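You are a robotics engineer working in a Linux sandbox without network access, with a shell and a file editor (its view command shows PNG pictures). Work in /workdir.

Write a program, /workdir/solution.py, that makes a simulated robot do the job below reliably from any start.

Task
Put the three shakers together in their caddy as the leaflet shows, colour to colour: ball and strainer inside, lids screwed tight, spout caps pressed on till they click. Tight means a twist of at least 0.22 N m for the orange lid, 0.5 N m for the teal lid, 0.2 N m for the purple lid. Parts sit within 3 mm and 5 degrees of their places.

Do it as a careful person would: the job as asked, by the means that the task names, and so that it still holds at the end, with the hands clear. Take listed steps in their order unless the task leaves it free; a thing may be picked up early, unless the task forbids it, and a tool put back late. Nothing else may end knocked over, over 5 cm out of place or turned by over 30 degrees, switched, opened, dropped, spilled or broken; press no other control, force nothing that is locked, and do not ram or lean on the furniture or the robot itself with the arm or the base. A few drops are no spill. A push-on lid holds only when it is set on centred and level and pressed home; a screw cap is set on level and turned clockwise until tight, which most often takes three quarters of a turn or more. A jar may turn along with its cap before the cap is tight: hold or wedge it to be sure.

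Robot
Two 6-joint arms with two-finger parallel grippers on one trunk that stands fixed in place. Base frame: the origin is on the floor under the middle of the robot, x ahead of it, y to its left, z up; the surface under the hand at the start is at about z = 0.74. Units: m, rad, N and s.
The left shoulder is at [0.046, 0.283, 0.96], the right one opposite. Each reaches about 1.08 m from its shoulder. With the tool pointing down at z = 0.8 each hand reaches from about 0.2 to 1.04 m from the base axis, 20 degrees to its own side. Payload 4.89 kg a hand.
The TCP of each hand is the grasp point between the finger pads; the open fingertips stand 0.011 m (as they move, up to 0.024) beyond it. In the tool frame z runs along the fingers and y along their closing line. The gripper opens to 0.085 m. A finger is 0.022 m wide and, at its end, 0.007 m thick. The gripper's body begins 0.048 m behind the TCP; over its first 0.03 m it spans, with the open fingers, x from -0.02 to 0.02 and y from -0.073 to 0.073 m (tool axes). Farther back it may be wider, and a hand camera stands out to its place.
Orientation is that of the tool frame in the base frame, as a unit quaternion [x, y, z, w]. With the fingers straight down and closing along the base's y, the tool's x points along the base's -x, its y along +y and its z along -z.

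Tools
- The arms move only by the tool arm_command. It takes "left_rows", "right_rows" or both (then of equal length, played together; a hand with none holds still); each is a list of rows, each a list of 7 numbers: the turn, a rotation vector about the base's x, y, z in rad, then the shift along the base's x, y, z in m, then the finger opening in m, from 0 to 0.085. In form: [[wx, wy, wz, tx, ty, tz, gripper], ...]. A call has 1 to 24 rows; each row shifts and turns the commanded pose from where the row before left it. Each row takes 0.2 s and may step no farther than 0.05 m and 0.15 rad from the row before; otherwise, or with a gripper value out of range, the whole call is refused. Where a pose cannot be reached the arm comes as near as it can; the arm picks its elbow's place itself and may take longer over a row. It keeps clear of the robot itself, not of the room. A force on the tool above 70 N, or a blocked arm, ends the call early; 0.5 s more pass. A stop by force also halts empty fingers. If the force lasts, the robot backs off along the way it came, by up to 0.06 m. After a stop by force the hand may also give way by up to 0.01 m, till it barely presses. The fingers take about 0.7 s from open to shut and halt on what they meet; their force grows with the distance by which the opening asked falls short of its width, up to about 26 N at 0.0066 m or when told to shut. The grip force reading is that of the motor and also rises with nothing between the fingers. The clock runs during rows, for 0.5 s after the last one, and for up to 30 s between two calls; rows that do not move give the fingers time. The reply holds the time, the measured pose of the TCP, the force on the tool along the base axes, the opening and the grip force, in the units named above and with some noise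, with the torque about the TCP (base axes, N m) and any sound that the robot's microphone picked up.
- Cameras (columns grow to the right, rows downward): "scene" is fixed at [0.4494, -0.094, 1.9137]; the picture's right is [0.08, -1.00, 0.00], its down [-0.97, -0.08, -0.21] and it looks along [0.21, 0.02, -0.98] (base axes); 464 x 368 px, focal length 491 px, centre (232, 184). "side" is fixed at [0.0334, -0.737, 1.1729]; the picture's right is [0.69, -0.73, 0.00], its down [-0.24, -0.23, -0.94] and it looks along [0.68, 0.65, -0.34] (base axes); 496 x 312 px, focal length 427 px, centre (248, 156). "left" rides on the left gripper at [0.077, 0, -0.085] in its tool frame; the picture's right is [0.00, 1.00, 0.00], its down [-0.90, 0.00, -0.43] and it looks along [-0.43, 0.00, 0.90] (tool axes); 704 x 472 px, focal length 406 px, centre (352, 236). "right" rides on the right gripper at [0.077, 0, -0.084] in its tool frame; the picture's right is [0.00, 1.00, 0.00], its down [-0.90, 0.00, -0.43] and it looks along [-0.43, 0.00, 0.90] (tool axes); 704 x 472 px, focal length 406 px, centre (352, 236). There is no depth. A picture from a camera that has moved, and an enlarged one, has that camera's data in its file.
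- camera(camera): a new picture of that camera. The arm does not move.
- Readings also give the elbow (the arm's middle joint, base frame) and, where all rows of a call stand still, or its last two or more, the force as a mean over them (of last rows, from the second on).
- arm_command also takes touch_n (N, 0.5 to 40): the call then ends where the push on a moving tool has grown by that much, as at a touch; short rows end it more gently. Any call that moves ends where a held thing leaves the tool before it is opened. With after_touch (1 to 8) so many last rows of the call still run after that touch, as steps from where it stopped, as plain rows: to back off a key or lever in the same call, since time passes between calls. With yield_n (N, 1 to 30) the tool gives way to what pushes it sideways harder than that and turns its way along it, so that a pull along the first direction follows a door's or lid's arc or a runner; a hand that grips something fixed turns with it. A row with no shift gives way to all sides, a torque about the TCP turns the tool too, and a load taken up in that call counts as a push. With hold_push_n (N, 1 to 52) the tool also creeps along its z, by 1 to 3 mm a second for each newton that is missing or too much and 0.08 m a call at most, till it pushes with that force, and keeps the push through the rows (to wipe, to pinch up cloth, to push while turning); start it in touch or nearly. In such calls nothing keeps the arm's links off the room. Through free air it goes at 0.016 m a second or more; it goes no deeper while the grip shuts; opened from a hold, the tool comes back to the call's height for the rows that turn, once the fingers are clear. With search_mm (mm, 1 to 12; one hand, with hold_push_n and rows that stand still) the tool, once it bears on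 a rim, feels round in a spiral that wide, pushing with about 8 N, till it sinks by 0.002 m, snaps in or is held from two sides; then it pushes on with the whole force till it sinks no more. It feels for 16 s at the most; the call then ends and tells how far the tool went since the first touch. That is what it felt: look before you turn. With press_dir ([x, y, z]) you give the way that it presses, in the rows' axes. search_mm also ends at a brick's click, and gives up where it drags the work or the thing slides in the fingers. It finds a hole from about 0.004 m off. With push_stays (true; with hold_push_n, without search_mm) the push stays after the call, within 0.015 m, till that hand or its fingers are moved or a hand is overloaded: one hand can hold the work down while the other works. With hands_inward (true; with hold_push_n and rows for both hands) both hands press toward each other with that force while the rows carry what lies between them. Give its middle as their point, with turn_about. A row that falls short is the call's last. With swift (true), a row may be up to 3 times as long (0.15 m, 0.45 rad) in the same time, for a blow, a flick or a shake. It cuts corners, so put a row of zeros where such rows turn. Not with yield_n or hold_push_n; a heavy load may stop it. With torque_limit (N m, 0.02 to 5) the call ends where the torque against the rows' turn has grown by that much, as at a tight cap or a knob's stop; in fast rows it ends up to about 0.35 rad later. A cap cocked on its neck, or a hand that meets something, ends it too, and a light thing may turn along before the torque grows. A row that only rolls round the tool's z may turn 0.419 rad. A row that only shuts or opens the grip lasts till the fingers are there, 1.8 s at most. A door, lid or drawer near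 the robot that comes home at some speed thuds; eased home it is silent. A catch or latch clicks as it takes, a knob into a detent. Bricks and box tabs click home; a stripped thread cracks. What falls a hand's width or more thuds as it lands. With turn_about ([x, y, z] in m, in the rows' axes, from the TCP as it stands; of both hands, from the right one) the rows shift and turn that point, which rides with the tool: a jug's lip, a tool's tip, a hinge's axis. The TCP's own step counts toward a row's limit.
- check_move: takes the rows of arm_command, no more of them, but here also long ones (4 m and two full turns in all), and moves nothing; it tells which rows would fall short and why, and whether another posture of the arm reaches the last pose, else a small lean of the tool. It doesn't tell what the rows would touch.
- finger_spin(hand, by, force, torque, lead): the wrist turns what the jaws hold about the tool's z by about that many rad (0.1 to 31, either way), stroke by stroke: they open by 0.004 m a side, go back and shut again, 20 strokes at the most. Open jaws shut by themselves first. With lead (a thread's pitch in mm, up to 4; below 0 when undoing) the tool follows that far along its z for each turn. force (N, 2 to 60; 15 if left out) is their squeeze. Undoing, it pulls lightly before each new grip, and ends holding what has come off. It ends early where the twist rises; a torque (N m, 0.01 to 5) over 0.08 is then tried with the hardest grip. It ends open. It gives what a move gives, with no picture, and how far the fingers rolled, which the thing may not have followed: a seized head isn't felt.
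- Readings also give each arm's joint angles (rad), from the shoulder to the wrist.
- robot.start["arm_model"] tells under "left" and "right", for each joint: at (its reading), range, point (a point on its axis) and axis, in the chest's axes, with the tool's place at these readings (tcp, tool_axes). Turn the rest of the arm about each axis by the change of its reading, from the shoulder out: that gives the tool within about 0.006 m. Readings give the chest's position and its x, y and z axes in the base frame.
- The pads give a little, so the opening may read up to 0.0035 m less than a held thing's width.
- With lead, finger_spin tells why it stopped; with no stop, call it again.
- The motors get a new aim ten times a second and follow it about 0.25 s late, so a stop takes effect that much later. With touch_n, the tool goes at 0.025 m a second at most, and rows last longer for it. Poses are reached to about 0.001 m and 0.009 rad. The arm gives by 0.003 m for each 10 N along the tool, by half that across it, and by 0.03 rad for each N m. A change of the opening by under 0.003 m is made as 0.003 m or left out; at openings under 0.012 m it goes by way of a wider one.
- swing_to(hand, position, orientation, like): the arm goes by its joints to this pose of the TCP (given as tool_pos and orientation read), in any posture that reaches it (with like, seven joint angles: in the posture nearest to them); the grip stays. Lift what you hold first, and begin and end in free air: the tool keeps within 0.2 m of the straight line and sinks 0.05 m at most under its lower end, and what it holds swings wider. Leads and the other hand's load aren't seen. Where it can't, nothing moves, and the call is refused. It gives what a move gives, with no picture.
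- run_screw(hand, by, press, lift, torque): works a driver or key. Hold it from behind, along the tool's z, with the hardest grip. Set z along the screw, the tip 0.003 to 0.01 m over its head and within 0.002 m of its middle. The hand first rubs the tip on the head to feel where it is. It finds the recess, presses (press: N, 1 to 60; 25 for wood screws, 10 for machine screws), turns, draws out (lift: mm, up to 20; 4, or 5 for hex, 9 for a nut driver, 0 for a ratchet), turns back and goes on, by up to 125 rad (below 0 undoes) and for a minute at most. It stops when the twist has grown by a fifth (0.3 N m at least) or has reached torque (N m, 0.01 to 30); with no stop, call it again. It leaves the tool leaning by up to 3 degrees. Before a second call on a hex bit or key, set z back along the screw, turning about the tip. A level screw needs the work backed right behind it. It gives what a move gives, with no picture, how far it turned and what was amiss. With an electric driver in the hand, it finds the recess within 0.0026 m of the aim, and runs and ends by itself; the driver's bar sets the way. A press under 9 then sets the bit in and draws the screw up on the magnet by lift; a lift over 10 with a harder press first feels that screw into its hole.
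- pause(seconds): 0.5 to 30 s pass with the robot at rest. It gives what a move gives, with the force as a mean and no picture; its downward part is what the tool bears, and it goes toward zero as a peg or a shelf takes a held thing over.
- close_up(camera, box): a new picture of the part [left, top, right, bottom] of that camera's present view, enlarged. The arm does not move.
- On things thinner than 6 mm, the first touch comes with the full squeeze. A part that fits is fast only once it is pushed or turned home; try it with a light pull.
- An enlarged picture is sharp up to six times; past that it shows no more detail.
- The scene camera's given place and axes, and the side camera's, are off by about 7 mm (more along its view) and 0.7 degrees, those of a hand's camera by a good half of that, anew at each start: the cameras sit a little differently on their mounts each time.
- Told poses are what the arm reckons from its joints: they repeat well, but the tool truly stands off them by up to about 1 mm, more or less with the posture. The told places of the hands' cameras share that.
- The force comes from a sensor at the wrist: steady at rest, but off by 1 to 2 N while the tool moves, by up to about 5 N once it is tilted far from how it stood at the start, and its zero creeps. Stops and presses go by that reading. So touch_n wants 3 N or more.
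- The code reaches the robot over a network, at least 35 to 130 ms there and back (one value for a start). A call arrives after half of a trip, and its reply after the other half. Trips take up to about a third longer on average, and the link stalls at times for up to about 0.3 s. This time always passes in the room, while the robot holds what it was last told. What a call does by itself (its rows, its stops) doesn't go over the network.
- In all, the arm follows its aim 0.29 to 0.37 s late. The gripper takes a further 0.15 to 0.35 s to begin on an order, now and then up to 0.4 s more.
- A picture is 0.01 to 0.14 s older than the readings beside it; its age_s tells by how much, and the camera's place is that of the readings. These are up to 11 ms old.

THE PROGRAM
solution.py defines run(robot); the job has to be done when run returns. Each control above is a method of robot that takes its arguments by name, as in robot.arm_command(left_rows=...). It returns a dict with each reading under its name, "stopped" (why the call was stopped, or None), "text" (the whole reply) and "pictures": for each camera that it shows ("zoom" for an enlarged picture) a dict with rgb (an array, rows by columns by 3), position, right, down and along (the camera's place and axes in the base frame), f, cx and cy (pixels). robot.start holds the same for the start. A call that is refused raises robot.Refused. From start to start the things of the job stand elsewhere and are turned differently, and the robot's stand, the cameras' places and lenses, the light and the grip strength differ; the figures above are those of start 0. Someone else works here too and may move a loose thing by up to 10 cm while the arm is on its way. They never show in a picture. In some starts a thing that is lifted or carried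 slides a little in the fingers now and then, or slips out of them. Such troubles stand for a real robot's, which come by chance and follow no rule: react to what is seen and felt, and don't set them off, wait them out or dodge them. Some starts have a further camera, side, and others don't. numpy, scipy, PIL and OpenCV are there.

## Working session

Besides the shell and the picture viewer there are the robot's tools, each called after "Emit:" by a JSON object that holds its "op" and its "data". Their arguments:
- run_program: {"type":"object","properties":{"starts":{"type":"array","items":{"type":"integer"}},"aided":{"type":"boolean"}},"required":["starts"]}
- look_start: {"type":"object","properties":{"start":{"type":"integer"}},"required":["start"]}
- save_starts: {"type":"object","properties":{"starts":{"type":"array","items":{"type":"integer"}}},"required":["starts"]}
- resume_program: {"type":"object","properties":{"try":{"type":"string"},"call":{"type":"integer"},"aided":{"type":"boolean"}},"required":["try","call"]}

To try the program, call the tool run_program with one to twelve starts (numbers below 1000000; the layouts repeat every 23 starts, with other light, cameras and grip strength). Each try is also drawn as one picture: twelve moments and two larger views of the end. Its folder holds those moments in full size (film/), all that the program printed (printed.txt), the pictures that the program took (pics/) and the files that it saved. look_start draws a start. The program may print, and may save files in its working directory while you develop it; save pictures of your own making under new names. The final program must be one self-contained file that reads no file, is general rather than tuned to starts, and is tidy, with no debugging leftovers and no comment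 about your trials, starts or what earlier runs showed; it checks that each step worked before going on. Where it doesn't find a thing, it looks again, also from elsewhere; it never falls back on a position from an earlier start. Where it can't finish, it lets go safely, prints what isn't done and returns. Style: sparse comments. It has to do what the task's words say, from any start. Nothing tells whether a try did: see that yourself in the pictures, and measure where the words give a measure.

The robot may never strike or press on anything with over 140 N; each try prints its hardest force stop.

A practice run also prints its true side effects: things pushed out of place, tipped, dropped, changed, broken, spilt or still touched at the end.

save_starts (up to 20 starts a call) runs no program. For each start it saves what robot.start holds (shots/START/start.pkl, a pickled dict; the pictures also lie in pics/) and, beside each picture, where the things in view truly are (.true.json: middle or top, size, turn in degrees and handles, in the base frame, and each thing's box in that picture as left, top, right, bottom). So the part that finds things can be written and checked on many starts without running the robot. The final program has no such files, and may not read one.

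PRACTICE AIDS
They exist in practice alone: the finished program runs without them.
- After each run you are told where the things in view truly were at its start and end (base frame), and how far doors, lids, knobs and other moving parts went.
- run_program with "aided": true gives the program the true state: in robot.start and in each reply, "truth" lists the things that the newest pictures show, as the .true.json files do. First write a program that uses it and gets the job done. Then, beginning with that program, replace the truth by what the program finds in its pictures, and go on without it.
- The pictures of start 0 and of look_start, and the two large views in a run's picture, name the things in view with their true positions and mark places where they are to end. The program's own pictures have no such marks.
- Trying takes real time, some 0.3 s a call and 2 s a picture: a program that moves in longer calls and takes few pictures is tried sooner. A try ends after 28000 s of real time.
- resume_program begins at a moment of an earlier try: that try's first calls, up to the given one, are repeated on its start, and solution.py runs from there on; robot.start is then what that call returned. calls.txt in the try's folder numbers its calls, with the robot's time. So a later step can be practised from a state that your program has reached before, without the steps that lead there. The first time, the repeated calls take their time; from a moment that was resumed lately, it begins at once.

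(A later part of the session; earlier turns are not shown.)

```bash
cd /workdir && ls && wc -l src/*.py && cat src/e_job.py
```

```text
__pycache__
base_exp.py
build.sh
dev
dump.py
mont.py
pics
runs
shots
solution.py
src
src_v1
src_v2
src_v3
start0
tmp
  203 src/a_geometry.py
  484 src/b_vision.py
  156 src/c_motion.py
  195 src/d_watch.py
  467 src/e_job.py
 1505 total


# ---------------------------------------------------------------- handling

# Ways to hold a part: its width there, the middle of that stretch along its axis, how far past that middle the
# fingertips may go, how far they pass the axis, the largest angle between tool and axis (degrees), and a cost.
GRIPS = {
    'cup': [(0.053, 0, -0.023, 0.012, 180, 0), (0.052, 0, -0.034, 0.006, 180, 0.4), (0.053, 0, 0.005, 0.01, 180, 0.6)],
    'ball': [(0.0296, 0, 0.009, 0.009, 50, 0), (0.0296, 0, 0.005, 0.005, 50, 0.4)],
    'strainer': [(0.0127, 0.005, 0.004, 0.004, 30, 0), (0.053, -0.002, 0.01, 0.007, 180, 0.6), (0.053, -0.002, 0.006, 0.004, 180, 0.9)],
    'lid': [(0.0606, -0.007, 0.0085, 0.009, 180, 0), (0.0606, -0.007, 0.004, 0.005, 180, 0.4)],
    'cap': [(0.0255, 0, 0.0055, 0.006, 180, 0), (0.0255, 0, 0.0055, 0.002, 180, 0.2), (0.0255, 0, 0.003, 0.002, 180, 0.5)]}
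STRAIGHT, LEANS = np.radians(22), np.radians([-58, 45])
TOPPLE = {'cup': 0.03, 'ball': np.pi, 'strainer': 0.85, 'lid': 0.75, 'cap': 0.3}
SLUMP = {'cup': np.pi / 2, 'ball': 0, 'strainer': 2.6, 'lid': 2.58, 'cap': np.pi / 2}
HOVER = 0.07


def upright(R, held, p):
    """The tool pose, nearest to the axes R, that has the held thing upright at p."""
    R = frame(np.zeros(3), R @ held.axis)[:3, :3].T @ R
    return pose(R, p - R @ held.p)


def about(T, p, angles):
    """T turned about the vertical through p."""
    return pose(turn(np.multiply.outer(angles, UP)), p) @ shifted(T, -p)


def crowding(gap):
    return np.where(gap > 0.001, 40 * np.clip(0.015 - gap, 0, None) + 400 * np.clip(0.005 - gap, 0, None), np.inf)


class Handler(Watcher):
    """Picks parts up however they lie, and stands them upright if need be."""

    def plan_grasp(self, arm, thing, near=None, at=None):
        """The best grasp of the thing, were it at that pose: cost, tool pose, opening and width.
        With near, only grasps that are turned about like that tool pose count."""
        room, thing = self.room(arm, [thing]), thing if at is None else thing.at(at)
        base = frame(thing.p, thing.axis)
        leans = np.radians([0, *(k * a for a in (10, 20, 30, 40, 50, 60, 75, 90, 105, 120, 135, 150, 165) for k in (1, -1)), 180])
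        lean, heading = (x.ravel() for x in np.meshgrid(leans, np.radians(np.arange(0, 360, 10)) + np.arctan2(*thing.axis[1::-1])))
        R = base[:3, :3] @ pointing(heading, lean)
        slope = angle(R[:, :, 2], -UP)
        tilt = np.maximum(lean - LEANS[1], LEANS[0] - lean).clip(0)
        again = np.where(tilt < TOPPLE[thing.kind], 3 + tilt, 6) * (abs(lean) > STRAIGHT) * (thing.kind != 'ball')
        outward = np.arctan2(*(thing.p - arm.base)[1::-1])
        effort = again + 1.2 * np.minimum(abs(lean), 1) + 0.4 * slope + 0.15 * angle(R[:, :, 1], turn(outward * UP) @ LEFT)
        allowed = (slope < 1.08) & (True if near is None else (R * near[:3, :3]).sum((1, 2)) > 2.85)
        best = np.inf, None, None, None
        for (width, middle, past, over, steepest, extra), (play, tight) in itertools.product(GRIPS[thing.kind], ((0.016, 0), (0.007, 0.4))):
            order = np.argsort(effort)
            order = order[(allowed & (abs(lean) <= np.radians(steepest) + 1e-6))[order]]
            for i in np.array_split(order, 1 + len(order) // 40):
                if not len(i) or effort[i[0]] + extra + tight > best[0]:
                    break
                along = middle + np.where(abs(lean[i]) < 1.6, 1, -1) * (over * abs(np.cos(lean[i])) + 0.011 * abs(np.sin(lean[i])) - past)
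                T = pose(R[i], thing.p + np.outer(along, thing.axis) + (over - fingertip(width)) * R[i, :, 2])
                coming = np.array([shifted(T, -back * R[i, :, 2]) for back in (0, 0.02, 0.045, HOVER)])
                going = np.array([shifted(T, up * UP) for up in (0, 0.03, 0.06)])
                gap = np.minimum(self.gaps(arm, coming, room, width + play).min(0), self.gaps(arm, going, room, width).min(0))
                cost = effort[i] + extra + tight + crowding(gap) + 3 * np.clip(0.25 - arm.inverse(T)[1], 0, None)
                if cost.min() < best[0]:
                    best = cost.min(), T[cost.argmin()], width + play, width
        return best

    def nudge(self, arm, thing):
        """Rolls or drags a hemmed-in thing toward more room, under the shut fingertips."""
        ways = directions(90, 12) if thing.tilt < 0.8 else [k * unit(np.cross(UP, thing.axis)) for k in (1, -1)]
        way = min(ways, key=lambda way: sum(min(self.plan_grasp(arm, thing, at=shifted(thing.T, by * way))[0], 30) for by in (0.025, 0.05)))
        heading, lean = (x.ravel() for x in np.meshgrid(np.radians(np.arange(0, 360, 15)), np.radians([0, 15, -15, 30, -30, 45, -45])))
        R, reach = pointing(heading, lean), min(thing.shape.radius, 0.009 if thing.kind in ('lid', 'strainer') else 1)
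        top = thing.p + UP * thing.shape.below(-thing.axis) - 0.4 * reach * way
        T = pose(R, top - fingertip(0) * R[:, :, 2] - 0.01 * np.sign(lean)[:, None] * R[:, :, 0])
        poses = np.array([shifted(T, d) for d in (0.03 * UP, -0.004 * UP, 0.04 * way)])
        cost = crowding(self.gaps(arm, poses, self.room(arm, [thing]), 0).min(0)) + abs(lean)
        if cost.min() < np.inf:
            self.grip(arm, 0)
            self.travel(arm, poses[0, cost.argmin()])
            if self.feel(arm, shifted(T[cost.argmin()], -0.006 * UP), 3, 0.015):
                self.command(arm, np.tile([0, 0, 0, *0.0017 * way], (24, 1)), hold_push_n=3, press_dir=[0, 0, -1])
                thing.T = shifted(thing.T, 0.02 * way)
            self.move(arm, shifted(arm.at, 0.03 * UP), 0.04)

    def pick(self, arm, thing):
        views = self.study(arm, thing)
        self.refine(views, thing)
        _, T, opening, width = self.plan_grasp(arm, thing)
        if T is None:
            if self.plan_grasp(self.other(arm), thing)[1] is None:
                self.nudge(arm, thing)
            raise Trouble(f'there is no room to grasp the {thing}')
        self.grip(arm, opening)
        self.travel(arm, shifted(T, -HOVER * T[:3, 2]))
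        view = self.photo(arm)
        self.notice(view)
        if thing not in self.loose or not self.refine([*views, view], thing):
            raise Trouble(f'the {thing} has moved')
        _, T, opening, width = self.plan_grasp(arm, thing, T)
        if T is None:
            raise Trouble(f'there is no room to grasp the {thing}')
        self.grip(arm, opening)
        self.move(arm, shifted(T, -(HOVER - 0.015) * T[:3, 2]))
        if self.feel(arm, T, 6) and norm(arm.at[:3, 3] - T[:3, 3]) > 0.003:
            self.withdraw(arm)
            raise Trouble(f'the fingers met something on their way to the {thing}')
        self.grip(arm, 0)
        if not -0.012 < arm.width - width < 0.004:
            self.grip(arm, opening)
            self.withdraw(arm)
            raise Trouble(f'the fingers missed the {thing}')
        self.forget(thing)
        local = np.linalg.inv(arm.at) @ thing.T
        arm.held = thing.at(frame(local[:3, 3] * [1, 0, 1], unit(local[:3, 2] * [1, 0, 1])))
        self.move(arm, [shifted(arm.at, up * UP) for up in (0.01, 0.06)], np.array([0.04, 0.1]))

    def release(self, arm, play=0.012):
        arm.held = None
        self.grip(arm, arm.width + play)
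        self.withdraw(arm, 0.05)

    def set_down(self, arm):
        """Sets the held thing on a free spot: upright if the hand can lean that far, else ready to be stood up."""
        held, room = arm.held, self.room(arm)
        lean = np.arctan2(-held.axis[0], -held.axis[2])
        stances = [(abs(tilt), tilt) for tilt in (lean - np.clip(lean, *(LEANS * k)) for k in (1, 0.85, 0.6)) if abs(tilt) < TOPPLE[held.kind]]
        stances += [(3, tilt) for tilt in SLUMP[held.kind] * np.array([1, -1])] + [(6, lean)]
        places = [(x, y, MAT) for x in (-0.07, 0.06) for y in (-0.36, -0.28, -0.21, 0.21, 0.28, 0.36)]
        places += [(x, y, TABLE) for x in (-0.21, -0.27) for y in np.linspace(-0.42, 0.42, 9)]
        places = mapped(self.mat, np.array(places))
        free = Room(furniture(None, None)[0], [solid for thing in self.things for solid in thing.solids()], (np.zeros((1, 3)), 0))
        space = free.clearance(places[:, None] + 0.04 * UP, np.zeros(1)) - np.hypot(held.shape.radius, held.shape.half)
        places, space, options = places[space > 0.01], space[space > 0.01], []
        remote = norm(places - arm.at[:3, 3]) + 15 * np.clip(0.06 - space, 0, None) + ~self.other(arm).reaches(places + 0.08 * UP)
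        hand = hand_balls(arm.width)
        for effort, tilt in stances:
            R = pointing(np.radians(np.arange(0, 360, 20)), np.array((lean - tilt + np.pi) % (2 * np.pi) - np.pi))
            tips = (hand[:, 3] - (hand[:, :3] - held.p) @ R[0, 2]).max()
            T = pose(R, places[:, None] + UP * max(held.shape.below(R[0] @ held.axis), min(tips, 0.03) + 0.001) - R @ held.p).reshape(-1, 4, 4)
            leaving = np.array([T, shifted(T, -0.05 * T[:, :3, 2])])
            gap = np.minimum(self.gaps(arm, leaving, room, arm.width + 0.014).min(0), self.gaps(arm, shifted(T, 0.04 * UP), room, arm.width, True))
            cost = effort + crowding(gap) + 3 * np.clip(0.3 - arm.inverse(T)[1], 0, None)
            cost += np.repeat(remote, len(R))
            options += [(cost[i], effort, T[i]) for i in np.argsort(cost)[:30] if cost[i] < np.inf]
        best = np.inf, None, None
        for cost, effort, T in sorted(options, key=lambda option: option[0]):
            if cost < best[0] and effort > 2:
                cost += min(self.plan_grasp(arm, held, at=T @ held.T)[0], 9) - 4
            if cost < best[0]:
                best = cost, effort, T
        _, effort, T = best
        if T is None:
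            raise Trouble(f'there is no room to set the {held} down')
        self.travel(arm, shifted(T, 0.04 * UP))
        self.move(arm, shifted(T, 0.015 * UP))
        self.feel(arm, shifted(T, -0.012 * UP), 3.5, 0.012)
        thing = held.at(arm.at @ held.T)
        if effort < 2:
            thing.T = pose(p=thing.p + UP * (held.shape.half - held.shape.below(thing.axis)))
        self.loose.append(thing)
        self.release(arm, 0.014)


# ---------------------------------------------------------------- the job

# Heights of each part's middle over that of its well: where it begins to enter, where it first rests, and its place.
HEIGHTS = {'cup': (0.07, 0.04, 0.04), 'ball': (0.109, 0.109, 0.004), 'strainer': (0.106, 0.098, 0.098),
           'lid': (0.12, 0.112, 0.1055), 'cap': (0.137, 0.125, 0.124)}
TIGHT = {'orange': 0.22, 'teal': 0.5, 'purple': 0.2}
STEPS = ('cup', 'ball', 'strainer', 'lid', 'twist', 'cap', 'click')


class Job(Handler):
    def seat(self, colour, kind, stage):
        """Where the part's middle belongs at this stage, centred on what carries it."""
        shaker = self.shakers[colour]
        under = shaker[{'cup': 'well', 'cap': 'lid'}.get(kind, 'cup')]
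        return np.r_[under.p[:2], shaker['well'].p[2] + HEIGHTS[kind][stage]]

    def targets(self, arm, thing, colours):
        """Those of the shakers that the thing belongs to and that the arm can bring it to."""
        above = {'cup': 0.03, 'ball': 0, 'strainer': 0.012}.get(thing.kind, 0) * UP
        return [colour for colour in colours if (thing.kind in PLAIN or thing.colour == colour)
                and arm.reaches(self.seat(colour, thing.kind, 1) + above)]

    def hands(self, colour):
        """The arm that works on a shaker from above, and the other."""
        over = self.shakers[colour]['well'].p + (HEIGHTS['lid'][0] + 0.02) * UP
        return (self.right, self.left) if self.right.reaches(over) else (self.left, self.right)

    def fetch(self, kind, colours):
        """Picks up the handiest loose part of the kind, and gives the arm that holds it."""
        options = [(self.plan_grasp(arm, thing)[0] + 2 * max(0, arm.side * (self.mat[1, 3] - thing.p[1]))
                    + thing.failures + 5 * (not self.targets(arm, thing, colours)), arm, thing)
                   for thing in self.loose if thing.kind == kind and (kind in PLAIN or thing.colour in colours) for arm in self.arms]
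        if not options:
            return None
        _, arm, thing = min(options, key=lambda option: (option[0], option[2].failures, norm(option[2].p - option[1].base)))
        thing.failures += 1
        self.pick(arm, thing)
        return arm

    def aim(self, arm, colour):
        """Carries the held part over its shaker, and measures both in one picture."""
        held, shaker = arm.held, self.shakers[colour]
        entry, rest = (self.seat(colour, held.kind, stage) for stage in (0, 1))
        headings = np.radians(np.arange(-120, 121, 15))
        T = about(upright(pointing(0., 0.), held, rest), rest, headings)
        over = shifted(T, entry - rest + 0.03 * UP - 0.035 * unit(T[:, :3, 0] * [1, 1, 0]))
        leaving = np.array([T, shifted(T, -0.05 * T[:, :3, 2])])
        gap = np.minimum(self.gaps(arm, leaving, self.room(arm, list(shaker.values())), arm.width + 0.012).min(0),
                         self.gaps(arm, over, self.room(arm), arm.width, True))
        cost = crowding(gap) + 0.3 * abs(headings)
        if cost.min() == np.inf:
            raise Trouble(f'there is no room to put the {held} in')
        self.travel(arm, over[cost.argmin()])
        view = self.photo(arm)
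        thing = self.examine(arm, view)
        if thing.tilt > STRAIGHT:
            raise Trouble(f'the {held} has turned in the fingers')
        if self.track(view, colour, thing):
            return True
        self.locate_caddy(arm)
        return False

    def lower(self, arm, colour):
        """Lowers the held part into its place, and tells whether it got there."""
        held = arm.held
        entry, rest = (self.seat(colour, held.kind, stage) for stage in (0, 1))
        self.move(arm, [upright(arm.at[:3, :3], held, entry + up * UP) for up in (0.025, 0.012, 0.004)], np.array([0.06, 0.05, 0.03]))
        if held.kind == 'ball':
            tips = arm.at[2, 3] - fingertip(arm.width)
            self.move(arm, shifted(arm.at, UP * (self.shakers[colour]['cup'].p[2] + SHAPES['cup'].half + 0.004 - tips)), 0.03)
            return True
        self.feel(arm, shifted(arm.at, UP * (rest[2] - entry[2] - 0.008)), 4, 0.015)
        overhang = fingertip(arm.width) - held.p[2] - held.shape.half if held.kind == 'cap' else 0
        if self.clicked or (arm.at @ held.T)[2, 3] < rest[2] + 0.003 + np.clip(overhang, 0, 0.006):
            return True
        self.move(arm, upright(arm.at[:3, :3], held, entry + 0.025 * UP), 0.05)
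        return False

    def press(self, arm, force):
        """Presses straight down in small steps until a click or the force is reached, and eases off again."""
        before = arm.force[2]
        for _ in range(14):
            if self.clicked or arm.force[2] - before > force or self.command(arm, [[0, 0, 0, 0, 0, -0.0015]])['stopped']:
                break
        self.command(arm, [[0, 0, 0, 0, 0, 0.00045 * np.clip(arm.force[2] - before, 0, 40)]])

    def confirm(self, arm, colour, kind):
        """Looks whether a part of the kind sits in its place. One that is found askew counts as loose again."""
        shaker, views = self.shakers[colour], []
        shaker.pop(kind, None)
        part = Thing(kind, PLAIN.get(kind, colour), np.eye(4))
        ways = [(0.27, 0, 3)] if kind == 'ball' else [(0.21, heading, 70 if kind in ('lid', 'cap') else 40) for heading in (0, 40, -40)]
        for view in self.looks(arm, self.seat(colour, kind, 2), ways):
            self.mind_caddy(view)
            views.append(view)
            low, high = (self.seat(colour, kind, stage) for stage in (2, 1))
            if kind == 'ball':
                part.T = pose(p=low)
                floor = low + 0.013 * np.array(directions(90, 12) + directions(30, 6))
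                seated = view.read(view.mask('yellow'), view.pixels(floor)).mean() > 0.15
            else:
                trials = [part.at(frame((low + high) / 2 + up * UP, axis)) for up in (0, 0.008) for axis in (UP, *directions(14, 4))]
                part = identify(views, trials[:1 if len(views) == 1 else None], self.besides(), SEATED)
                level = part.tilt * max(part.shape.radius, part.shape.half) < 0.0025
                seen = part.share > 0.45 and view.shows_knob(part) if kind == 'strainer' else part.share > 0.5
                seated = seen and level and norm((part.p - low)[:2]) < 0.003 and low[2] - 0.0025 < part.p[2] < high[2] + 0.0025
            if seated:
                part.T = pose(p=[*(low if kind in PLAIN else part.p)[:2], np.clip(part.p[2], low[2], high[2])])
                shaker[kind] = part
                self.loose = [thing for thing in self.loose if norm(thing.p - part.p) > 0.03 and not (thing.like(part) and kind not in PLAIN)]
                return True
        if part.share > 0.6 and all(norm(thing.p - part.p) > 0.02 for thing in self.loose):
            self.loose.append(part)
        return False

    def add(self, kind, colours):
        """Puts one part of the kind into one of these shakers, or brings it nearer to that. False if none is to be found."""
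        self.recover()
        if any(part[0] == kind for part in self.missing()):
            if any([self.confirm(self.hands(colour)[0], colour, kind) for colour in colours]):
                return True
        self.search()
        self.clicked = False
        arm = self.fetch(kind, colours)
        if arm is None:
            self.absent = set()
            return False
        held = arm.held
        targets = self.targets(arm, held, colours)
        if not targets or angle(held.axis, -UP) > STRAIGHT + 0.1 or kind == 'strainer' and arm.width > 0.02:
            self.set_down(arm)
            return True
        colour = max(targets, key=lambda one: norm(self.shakers[one]['well'].p - arm.base))
        if not any(self.aim(arm, colour) and self.lower(arm, colour) for _ in range(4)):
            raise Trouble(f'the {held} does not go in')
        if kind == 'cap':
            self.press(arm, 24)
        self.release(arm, 0.009 if kind == 'ball' else 0.012)
        self.last_seen = arm.at[:3, 3]
        self.shakers[colour].pop('click', None)
        if kind == 'cap' and self.clicked:
            self.shakers[colour]['click'] = True
        if not self.confirm(arm, colour, kind):
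            raise Trouble(f'the {held} does not sit in its place')
        return True

    def centre(self, arm, colour, view):
        """Measures the lid between the open fingers and sets the hand on its axis."""
        lid, cup = (self.shakers[colour][kind] for kind in ('lid', 'cup'))
        trial = lid.at(lid.T)
        if fit([view], [trial], (0.002, 0.002, 0.004, 0.02, 0.02, 0.02), self.besides(lid)) < 0.28:
            raise Trouble(f'the {lid} is not where it should be')
        lid.T, cup.T = pose(p=trial.p), pose(p=[*trial.p[:2], cup.p[2]])
        return pose(pointing(np.arctan2(-arm.at[0, 1], arm.at[1, 1]), 0.), lid.p + 0.004 * UP)

    def roll(self, arm, by, **options):
        count = 1 + int(abs(by) / 0.4)
        return self.command(arm, np.tile([0, 0, by / count, 0, 0, 0], (count, 1)), **options)

    def run_down(self, arm, colour):
        """Turns the lid clockwise in long strokes until it is down, or the cup turns along. Ends open round the lid."""
        lid, limit = self.shakers[colour]['lid'], arm.limits[5, 1] - 0.1
        self.grip(arm, 0.071)
        self.travel(arm, pose(pointing(0., 0.), lid.p + 0.06 * UP))
        if self.feel(arm, self.centre(arm, colour, self.photo(arm)), 6):
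            raise Trouble(f'the fingers met something on their way to the {lid}')
        for _ in range(4):
            if lid.p[2] < self.seat(colour, 'lid', 2)[2] + 0.0008:
                break
            self.roll(arm, arm.inverse(arm.at[None])[0][0, 5] * -arm.side + limit)
            self.move(arm, self.centre(arm, colour, self.photo(arm)))
            self.grip(arm, 0)
            stopped = self.roll(arm, -2 * limit, hold_push_n=5, torque_limit=0.3)['stopped']
            self.grip(arm, 0.071)
            self.centre(arm, colour, self.photo(arm))
            if stopped:
                break
        self.roll(arm, arm.inverse(np.array([arm.at, pose(pointing(0., 0.), arm.at[:3, 3])]))[0][:, 5] @ [-arm.side, arm.side])

    def hold_cup(self, arm, colour):
        """Takes hold of the cup from the front, under the other hand."""
        shaker = self.shakers[colour]
        heading, lean = (x.ravel() for x in np.meshgrid(np.radians(np.arange(-30, 31, 5)), np.radians([48, 52, 56])))
        R = pointing(heading + np.arctan2(*shaker['well'].T[1::-1, 0]), lean)
        T = pose(R, shaker['cup'].p + 0.005 * UP - 0.008 * R[:, :, 2])
        coming = np.array([shifted(T, -back * R[:, :, 2]) for back in (0, 0.03, 0.06, 0.09)])
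        cost = crowding(self.gaps(arm, coming, self.room(arm, list(shaker.values())), 0.067).min(0)) + abs(heading) - 2 * lean
        if cost.min() == np.inf:
            raise Trouble(f'there is no room to hold the {colour} cup')
        self.grip(arm, 0.067)
        self.travel(arm, coming[3, cost.argmin()])
        before = shaker['cup'].p
        if not self.track(self.photo(arm), colour) or self.feel(arm, shifted(T[cost.argmin()], shaker['cup'].p - before), 6):
            raise Trouble(f'the way to the {colour} cup is not free')
        self.grip(arm, 0)

    def twist(self, arm, colour):
        """Turns the lid in small steps against the held cup, and gives the highest twist."""
        wanted, most = TIGHT[colour] + 0.38, 0
        for _ in range(12):
            self.roll(arm, 0.45 - np.arctan2(-arm.at[0, 1], arm.at[1, 1]))
            self.move(arm, self.centre(arm, colour, self.photo(arm)))
            idle = arm.moment[2]
            self.grip(arm, 0)
            twist = max(most, 0.15)
            while most < wanted and np.arctan2(-arm.at[0, 1], arm.at[1, 1]) > -0.45:
                self.check(arm, self.roll(arm, -0.07 if twist < 0.15 else -np.clip((wanted - twist) / 14, 0.015, 0.04))['stopped'])
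                twist = arm.moment[2] - idle
                most = max(most, twist)
            self.roll(arm, 0.03 * most)
            self.grip(arm, 0.071)
            if most > TIGHT[colour] + 0.2:
                break
        return most

    def tighten(self, colour):
        (top, side), lid = self.hands(colour), self.shakers[colour]['lid']
        if lid.p[2] > self.seat(colour, 'lid', 2)[2] + 0.002:
            self.run_down(top, colour)
            self.withdraw(top)
        try:
            self.hold_cup(side, colour)
            self.grip(top, 0.071)
            self.travel(top, pose(pointing(0., 0.), lid.p + 0.06 * UP), alone=False)
            try:
                if self.feel(top, self.centre(top, colour, self.photo(top)), 6):
                    raise Trouble(f'the fingers met something on their way to the {lid}')
                twist = self.twist(top, colour)
            finally:
                self.grip(top, 0.071)
                self.withdraw(top)
                self.park(top)
        finally:
            self.grip(side, 0.067)
            self.withdraw(side, 0.09)
        for view in self.looks(side, lid.p, [(0.21, 0, 70)]):
            self.centre(side, colour, view)
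        if twist < TIGHT[colour] + 0.1 or lid.p[2] > self.seat(colour, 'lid', 2)[2] + 0.0025:
            raise Trouble(f'the {lid} is not down and tight')
        self.shakers[colour]['twist'] = twist

    def click(self, colour):
        """Presses a cap home with the shut fingertips."""
        arm, cap = self.hands(colour)[0], self.shakers[colour]['cap']
        top = pose(pointing(0., 0.), cap.p + UP * (cap.shape.half + fingertip(0)))
        self.grip(arm, 0)
        self.travel(arm, shifted(top, 0.02 * UP))
        self.clicked = False
        if self.feel(arm, shifted(top, -0.006 * UP), 4, 0.015):
            self.press(arm, 32)
        self.withdraw(arm, 0.04)
        if not (self.confirm(arm, colour, 'cap') and self.clicked):
            raise Trouble(f'the {cap} has not clicked')
        self.shakers[colour]['click'] = True

    def recover(self):
        """Sets down what a hand still holds; a cap that has clicked on stays where it is."""
        for arm in self.arms:
            if arm.held:
                self.command(arm, np.zeros((2, 6)))
                if arm.width < 0.006:
                    self.last_seen, arm.held = arm.at[:3, 3], None
                elif self.clicked and arm.held.kind == 'cap':
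                    self.release(arm)
                else:
                    self.move(arm, shifted(arm.at, UP * np.clip(OVERHEAD + 0.03 - arm.lowest(arm.at), 0, 0.06)), 0.05)
                    self.set_down(arm)

    def attempt(self, action, *arguments):
        """Runs a step. If it fails in any way, says why and empties the hands."""
        try:
            return action(*arguments)
        except Exception as trouble:
            print(trouble)
            if action != self.recover:
                self.attempt(self.recover)

    def work(self):
        for k, step in enumerate(STEPS):
            self.absent, misses = set(), 0
            for n in range(18 if step in PARTS else 6):
                colours = [colour for colour, shaker in self.shakers.items() if step not in shaker and all(x in shaker for x in STEPS[:k])]
                if not colours or misses == 2:
                    break
                if step not in PARTS:
                    self.attempt(self.tighten if step == 'twist' else self.click, colours[n % len(colours)])
                else:
                    misses += self.attempt(self.add, step, colours) is False

    def finish(self):
        self.attempt(self.recover)
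        for arm in self.arms:
            self.attempt(self.park, arm)
        for colour in COLOURS:
            undone = [step for step in STEPS if step not in self.shakers.get(colour, ())]
            print(f'{colour} shaker:', 'not done: ' + ', '.join(undone) if undone else f'done, lid tight at {self.shakers[colour]["twist"]:.2f} N m')


def run(robot):
    job = Job(robot)
    if job.attempt(job.survey) or job.attempt(job.survey):
        job.work()
    job.finish()
```

```bash
cd /workdir && cat src/a_geometry.py src/c_motion.py
```

```text
"""Puts three shakers together in their caddy, seeing with the two hand cameras."""
import itertools

import cv2
import numpy as np
from scipy import ndimage
from scipy.spatial.distance import cdist
from scipy.spatial.transform import Rotation, Slerp

AHEAD, LEFT, UP = np.eye(3)
TABLE, MAT, MAT_SIZE = 0.74, 0.748, (0.135, 0.43)
LEAFLET_SIZE = 0.21, 0.149
OVERHEAD = 0.88
OPEN = 0.085
CAMERA_PLACE, CAMERA_TILT = np.array([0.077, 0, -0.085]), 0.4435


class Trouble(Exception):
    """A step did not go as planned."""


# ---------------------------------------------------------------- geometry

def norm(v):
    return np.linalg.norm(v, axis=-1)


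def unit(v):
    return v / np.maximum(norm(v), 1e-12)[..., None]


def dot(a, b):
    return (a * b).sum(-1)


def angle(a, b):
    return np.arccos(np.clip(dot(unit(a), unit(b)), -1, 1))


def turn(w):
    w = np.asarray(w, float)
    return Rotation.from_rotvec(w.reshape(-1, 3)).as_matrix().reshape(w.shape + (3,))


def pose(R=np.eye(3), p=np.zeros(3)):
    T = np.zeros(np.broadcast_shapes(np.shape(R)[:-2], np.shape(p)[:-1]) + (4, 4))
    T[..., :3, :3], T[..., :3, 3], T[..., 3, 3] = R, p, 1
    return T


def shifted(T, d):
    return pose(T[..., :3, :3], T[..., :3, 3] + d)


def mapped(T, points):
    return points @ np.swapaxes(T[..., :3, :3], -1, -2) + T[..., None, :3, 3]


def frame(p, axis):
    """The pose at p whose z is the axis, by the shortest turn from upright."""
    side = np.cross(UP, axis)
    return pose(turn((unit(side) if norm(side) > 1e-9 else AHEAD) * angle(UP, axis)), p)


def steps(path):
    """Rotation vectors and shifts from each pose to the next."""
    R = path[1:, :3, :3] @ np.swapaxes(path[:-1, :3, :3], 1, 2)
    return Rotation.from_matrix(R).as_rotvec(), np.diff(path[:, :3, 3], axis=0)


def resampled(path, marks, at):
    R = Slerp(marks, Rotation.from_matrix(path[:, :3, :3]))(at).as_matrix()
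    return pose(R, np.column_stack([np.interp(at, marks, x) for x in path[:, :3, 3].T]))


def line(a, b, count):
    return resampled(np.array([a, b]), [0, 1], np.linspace(0, 1, count + 1))


def pointing(heading, lean):
    """Tool axes: fingers leaning from straight down toward the heading, the camera behind them."""
    return turn(np.multiply.outer(heading, UP)) @ turn(np.multiply.outer(lean, -LEFT)) @ np.diag([-1., 1, -1])


def box(centre, half, T=np.eye(4)):
    return T @ pose(p=centre), half, 0.


class Room:
    """Boxes and cylinders (pose, half sizes, corner radius) and balls, for asking distances."""

    def __init__(self, grounds, solids, balls):
        poses, half, corner = (np.array(x) for x in zip(*grounds, *solids))
        inverse = np.linalg.inv(poses)
        self.axes = inverse[:, :3, :3].transpose(2, 1, 0).reshape(3, -1).astype(np.float32)
        self.origins = inverse[:, :3, 3].T.astype(np.float32)
        self.core = (half - np.outer(corner, [1, 1, 0])).T.astype(np.float32)
        self.corner, self.grounds, self.balls = corner.astype(np.float32), len(grounds), balls

    def clearance(self, centres, radii):
        """For each set of balls its least gap. Gaps to the ground count fourfold, as fingers work near it."""
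        points = centres.reshape(-1, 3).astype(np.float32)
        x, y, z = np.moveaxis(abs((points @ self.axes).reshape(len(points), 3, -1) + self.origins) - self.core, 1, 0)
        side = np.hypot(x.clip(0), y.clip(0)) + np.minimum(np.maximum(x, y), 0) - self.corner
        gaps = np.hypot(side.clip(0), z.clip(0)) + np.minimum(np.maximum(side, z), 0)
        gaps = gaps.reshape(len(centres), len(radii), -1) - radii[:, None].astype(np.float32)
        gaps[..., :self.grounds] *= 4
        others = (cdist(points, self.balls[0]) - self.balls[1]).min(1).reshape(len(centres), -1) - radii
        return np.minimum(gaps.min((1, 2)), others.min(1))


# ---------------------------------------------------------------- the arms

def fingertip(opening):
    """How far the fingertips stand beyond the TCP."""
    return np.sqrt(0.0572 ** 2 - (opening / 2 - 0.0046) ** 2) - 0.0325


def hand_balls(opening):
    """The hand as rows of x, y, z, radius in the tool frame."""
    y, z = opening / 2, fingertip(opening)
    finger = [(0.0075, y + 0.0035, z - 0.0035, 0.0035), (0.005, y + 0.007, z - 0.013, 0.007),
              (0.005, y + 0.007, z - 0.024, 0.007), (0.004, y + 0.012, z - 0.036, 0.012),
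              (0.005, y + 0.021, z - 0.048, 0.015), (0.007, y / 2 + 0.037, z / 2 - 0.063, 0.017),
              (0.006, 0.054, -0.078, 0.02), (0.003, 0.018, -0.069, 0.023)]
    body = [(0, 0, z, 0.046) for z in (-0.11, -0.15, -0.19)] + [(0, 0, z, 0.055) for z in (-0.23, -0.265)]
    camera = [(0.08, 0, -0.098, 0.028), (0.05, 0, -0.11, 0.022), (-0.04, 0, -0.088, 0.026), (-0.04, 0, -0.112, 0.026)]
    return np.vstack([np.multiply(finger, (a, b, 1, 1)) for a in (1, -1) for b in (1, -1)] + [body, camera])


class Arm:
    """One arm in its elbow-up posture: its state, kinematics and body."""
    UPPER, FORE, ASIDE, ALONG, TOOL = 0.425, 0.392, 0.134, 0.1, 0.242

    def __init__(self, name, start):
        self.name, self.side = name, 1 if name == 'left' else -1
        model = start['arm_model'][name]
        self.base = np.add(start['chest position'], model['point'][0])
        self.limits = np.delete(model['range'], 2, axis=0) + [0.06, -0.06]
        self.limits[2, 0], self.limits[4] = 0.3, (0.4, np.pi - 0.4)
        self.read(start)
        self.rest = pose(pointing(0., 0.), self.base + [0.3, self.side * 0.12, 0.12])
        self.opening, self.held, self.mount, self.gains = OPEN, None, np.zeros(6), None

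    def read(self, reply):
        self.at = pose(Rotation.from_quat(reply[self.name + '_orientation']).as_matrix(), reply[self.name + '_tool_pos'])
        self.width = reply[self.name + '_gripper_width']
        self.force, self.moment = (np.array(reply[self.name + key]) for key in ('_contact_force', '_moment'))

    def forward(self, q):
        heading, lift, bend, pitch, swing, roll = q.T[:, :, None]
        out = np.cos(heading) * AHEAD - self.side * np.sin(heading) * LEFT
        across = self.side * np.cross(UP, out)

        def ray(a):
            return np.sin(a) * out + np.cos(a) * UP
        link, under = ray(lift + bend - pitch + np.pi / 2), ray(lift + bend - pitch + np.pi)
        z = np.sin(swing) * under - np.cos(swing) * across
        x = self.side * np.sin(roll) * np.cross(z, link) - np.cos(roll) * link
        p = self.UPPER * ray(lift) + self.FORE * ray(lift + bend) - self.ASIDE * across + self.ALONG * link + self.TOOL * z
        return pose(np.stack([x, np.cross(z, x), z], -1), self.base + p)

    def inverse(self, T):
        """Joint angles, how far they are inside their limits, and balls along the links."""
        x, z = T[:, :3, 0], T[:, :3, 2]
        centre = T[:, :3, 3] - self.TOOL * z - self.base
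        radius = norm(centre[:, :2])
        heading = -self.side * np.arctan2(centre[:, 1], centre[:, 0]) - np.arcsin(np.minimum(self.ASIDE / radius, 1))
        out = np.outer(np.cos(heading), AHEAD) - self.side * np.outer(np.sin(heading), LEFT)
        across = self.side * np.cross(UP, out)
        tip = np.arctan2(-dot(z, out), -z[:, 2])
        link = np.cos(tip)[:, None] * out - np.outer(np.sin(tip), UP)
        wrist = centre - self.ALONG * link + self.ASIDE * across
        bend = np.arccos(np.clip((dot(wrist, wrist) - self.UPPER ** 2 - self.FORE ** 2) / (2 * self.UPPER * self.FORE), -1, 1))
        lift = np.arctan2(dot(wrist, out), wrist[:, 2]) - np.arctan2(self.FORE * np.sin(bend), self.UPPER + self.FORE * np.cos(bend))
        roll = np.arctan2(self.side * dot(x, np.cross(z, link)), -dot(x, link))
        q = np.column_stack([heading, lift, bend, lift + bend - tip, angle(z, -across), roll])
        slack = np.minimum(np.minimum(q - self.limits[:, 0], self.limits[:, 1] - q).min(1), 5 * (radius - 0.2))
        elbow = self.UPPER * (np.sin(lift)[:, None] * out + np.outer(np.cos(lift), UP))
        balls = ([elbow * k - 0.138 * across for k in (0, 0.25, 0.5, 0.75, 1)] + [elbow + (wrist - elbow) * k for k in np.linspace(0, 1, 7)]
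                 + [wrist + 0.025 * across, wrist - 0.06 * across, centre - 0.125 * link, centre - 0.06 * link])
        return q, slack, self.base + np.stack(balls, 1)

    def reaches(self, points):
        """Whether the hand, pointing down, gets to these points and some way above them."""
        return self.inverse(pose(pointing(0., 0.), np.reshape(points, (-1, 3)) + 0.06 * UP))[1] > 0

    def hand(self, opening, loaded):
        return np.vstack([hand_balls(opening), self.held.balls()]) if loaded and self.held else hand_balls(opening)

    def lowest(self, T):
        hand = self.hand(self.width, True)
        return (mapped(T, hand[:, :3])[..., 2] - hand[:, 3]).min(-1)

    def body(self, T, opening, loaded=False):
        """Ball centres for each pose, their radii, and the gap to the arm's own links (below 0 out of reach)."""
        _, slack, links = self.inverse(T)
        hand = self.hand(opening, loaded)
        centres = mapped(T, hand[:, :3])
        girth = np.r_[[0.075] * 6, [0.055] * 10]
        wide = (hand[:, 2] > -0.13) & (hand[:, 3] > 0.015) | (hand[:, 2] > 0.03)
        own = (norm(centres[:, wide, None] - links[:, None, :11]) - girth[:11] - hand[wide, 3, None]).min((1, 2))
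        return np.concatenate([centres, links], 1), np.r_[hand[:, 3], girth], np.where(slack > 0, own, -1)


# ---------------------------------------------------------------- moving

def furniture(mat, leaflet):
    """Grounds and solids of the work station: table, mat, ball rest; shelf, its legs, the leaflet and its stand."""
    grounds = [box([0, 0, TABLE - 0.1], (3, 3, 0.1))]
    if mat is None:
        return grounds, []
    grounds += [box([0, 0, TABLE], (*MAT_SIZE, MAT - TABLE), mat), box([-0.015, -0.297, MAT], (0.02, 0.088, 0.006), mat)]
    solids = [box([0.415, -0.025, 1.74], (0.25, 0.5, 0.5), mat), *(box([0.37, y, 1], (0.035, 0.03, 0.3), mat) for y in (0.455, -0.47))]
    (wide, high), card = LEAFLET_SIZE, leaflet @ CARD
    return grounds, solids + [box([0.002, 0, high], (0.002, wide, high), card), box([0.06, 0, high], (0.06, wide - 0.02, high), card)]


class Mover:
    """Moves the arms on paths that keep clear of everything known."""

    def __init__(self, robot):
        self.robot = robot
        self.left, self.right = self.arms = [Arm(name, robot.start) for name in ('left', 'right')]
        self.mat = self.leaflet = None
        self.shakers, self.loose, self.clicked = {}, [], False

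    @property
    def caddy(self):
        """The three wells, then the parts in them."""
        return [shaker[kind] for kind in SHAPES for shaker in self.shakers.values() if kind in shaker]

    @property
    def things(self):
        return self.caddy + self.loose

    def besides(self, *things):
        """All else that can hide something."""
        return [thing for thing in self.things if thing not in things] + ([] if self.leaflet is None else [Card(self.leaflet)])

    def other(self, arm):
        return self.left if arm is self.right else self.right

    def room(self, arm, without=(), alone=True):
        grounds, solids = furniture(self.mat, self.leaflet)
        solids += [solid for thing in self.things if thing not in without for solid in thing.solids()]
        if self.shakers:
            grounds.append(box(-0.018 * UP, (0.042, 0.14, 0.003), self.caddy[1].T))
        other = self.other(arm)
        centres, radii, _ = other.body((other.rest if alone else other.at)[None], other.width)
        return Room(grounds, solids, (centres[0], radii))

    def gaps(self, arm, poses, room, opening, loaded=False):
        """The least gap at each pose."""
        centres, radii, own = arm.body(poses.reshape(-1, 4, 4), opening, loaded)
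        return np.minimum(room.clearance(centres, radii), own).reshape(poses.shape[:-2])

    def call(self, control, **arguments):
        reply = getattr(self.robot, control)(**arguments)
        for arm in self.arms:
            arm.read(reply)
        self.clicked |= 'snap' in reply['text'] or 'click' in reply['text']
        return reply

    def command(self, arm, rows, **options):
        rows = np.column_stack([rows, np.full(len(rows), arm.opening)])
        for part in np.array_split(rows, -(-len(rows) // 24)):
            reply = self.call('arm_command', **{arm.name + '_rows': part.tolist()}, **options)
            if reply['stopped']:
                break
        return reply

    def follow(self, arm, path, speed, **options):
        path = np.concatenate([arm.at[None], np.reshape(path, (-1, 4, 4))])
        turns, shifts = steps(path)
        times = np.r_[0, np.cumsum(np.maximum(norm(shifts) / speed, norm(turns) / 0.72) + 1e-6)]
        rows = np.hstack(steps(resampled(path, times, np.linspace(0, times[-1], 2 + int(times[-1] / 0.2)))))
        return self.command(arm, np.vstack([rows, np.zeros(6)]), **options)

    def move(self, arm, path, speed=0.1):
        self.check(arm, self.follow(arm, path, speed)['stopped'])

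    def feel(self, arm, goal, force=5., speed=0.025):
        """Goes straight for the goal and tells whether a touch ended the move."""
        stopped = self.follow(arm, goal, speed, touch_n=force)['stopped']
        touched = bool(stopped) and 'changed by' in stopped
        self.check(arm, not touched and stopped)
        return touched

    def check(self, arm, stopped):
        if stopped:
            raise Trouble(f'the {arm.name} arm {stopped}')
        if arm.held and arm.width < 0.006:
            raise Trouble(f'the {arm.held} has left the hand')

    def grip(self, arm, opening):
        arm.opening = float(np.clip(opening, 0, OPEN))
        if abs(arm.opening - arm.width) > 0.002:
            self.command(arm, np.zeros((1, 6)))

    def route(self, arm, goal):
        """The cheapest path that rises or draws back, crosses over, and comes in again, with its gaps; None if there is none."""
        room, opening = self.room(arm, alone=False), max(arm.opening, arm.width)
        ends = np.array([arm.at, goal])
        least = np.minimum(0.005, self.gaps(arm, ends, room, opening, True) - 0.002)

        def rate(path, least):
            gap = self.gaps(arm, path, room, opening, True)
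            turns, shifts = steps(path)
            weight = 1 + 2 * (arm.lowest(path) < OVERHEAD) + 30 * np.clip(1 - gap / 0.04, 0, None) ** 2
            cost = (norm(shifts) + 0.2 * norm(turns)) @ (weight[1:] + weight[:-1]) / 2
            return (cost if gap.min() > least else np.inf), path, gap

        offsets = [np.array([-back, 0, up]) for back in (0, 0.07, 0.15, 0.26) for up in (0, 0.04, 0.1, 0.17)]
        outs, ins = ([rate(line(T, shifted(T, d), 1 + int(norm(d) / 0.015)), gap) for d in offsets] for T, gap in zip(ends, least))
        pairs = [(a[0] + b[0] + norm(a[1][-1, :3, 3] - b[1][-1, :3, 3]), a, b) for a in outs for b in ins]
        best, found = np.inf, None
        for bound, a, b in sorted(pairs, key=lambda pair: pair[0]):
            if bound >= best:
                break
            q = arm.inverse(np.array([a[1][-1], b[1][-1]]))[0]
            count = 3 + int(abs(q[1] - q[0]) @ [30, 25, 20, 10, 10, 5])
            cost, path, gap = rate(arm.forward(np.linspace(*q, count)), 0.005)
            if a[0] + cost + b[0] < best:
                best = a[0] + cost + b[0]
                found = np.concatenate([a[1][1:], path[1:-1], b[1][::-1]]), np.r_[a[2][1:], gap[1:-1], b[2][::-1]]
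        return found

    def travel(self, arm, goal, alone=True):
        if alone:
            self.park(self.other(arm))
        found = self.route(arm, goal)
        if found is None and goal is not arm.rest:
            self.park(arm)
            found = self.route(arm, goal)
        if found is None:
            raise Trouble(f'there is no free path for the {arm.name} arm')
        path, gap = found
        self.move(arm, path, np.clip(0.05 + 5 * gap, 0.06, 0.16 if arm.held else 0.24))

    def park(self, arm):
        if norm(arm.at[:3, 3] - arm.rest[:3, 3]) > 0.02:
            self.travel(arm, arm.rest, alone=False)

    def withdraw(self, arm, by=0.06):
        self.move(arm, shifted(arm.at, -by * arm.at[:3, 2]))

    def viewpoint(self, arm, target, distance, heading, pitch, floor=0.):
        """A free hand pose that aims the camera at the target from about the wished direction (degrees)."""
        swings, dips, backs = (x.ravel() for x in np.meshgrid([0, 20, -20, 45, -45, 75, -75], [0, 12, -12, 24], [0, 0.05, 0.12]))
        R = pointing(np.radians(heading + swings), np.radians(pitch + dips) - CAMERA_TILT)
        along = R @ [-np.sin(CAMERA_TILT), 0, np.cos(CAMERA_TILT)]
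        T = pose(R, target - (distance + backs)[:, None] * along - R @ CAMERA_PLACE)
        gap = self.gaps(arm, T, self.room(arm), arm.width if arm.held else OPEN, True)
        eyes = T[:, :3, 3] + R @ CAMERA_PLACE
        blocked = [sum(thing.hides(eye, target[None])[0] for thing in self.besides() if norm((thing.p - target)[:2]) > 0.02) for eye in eyes]
        cost = abs(swings) / 60 + abs(dips) / 30 + 8 * backs + 20 * np.clip(0.04 - gap, 0, None) + blocked
        cost[(gap < 0.012) | (arm.lowest(T) < floor)] = np.inf
        return T[cost.argmin()] if cost.min() < np.inf else None
```

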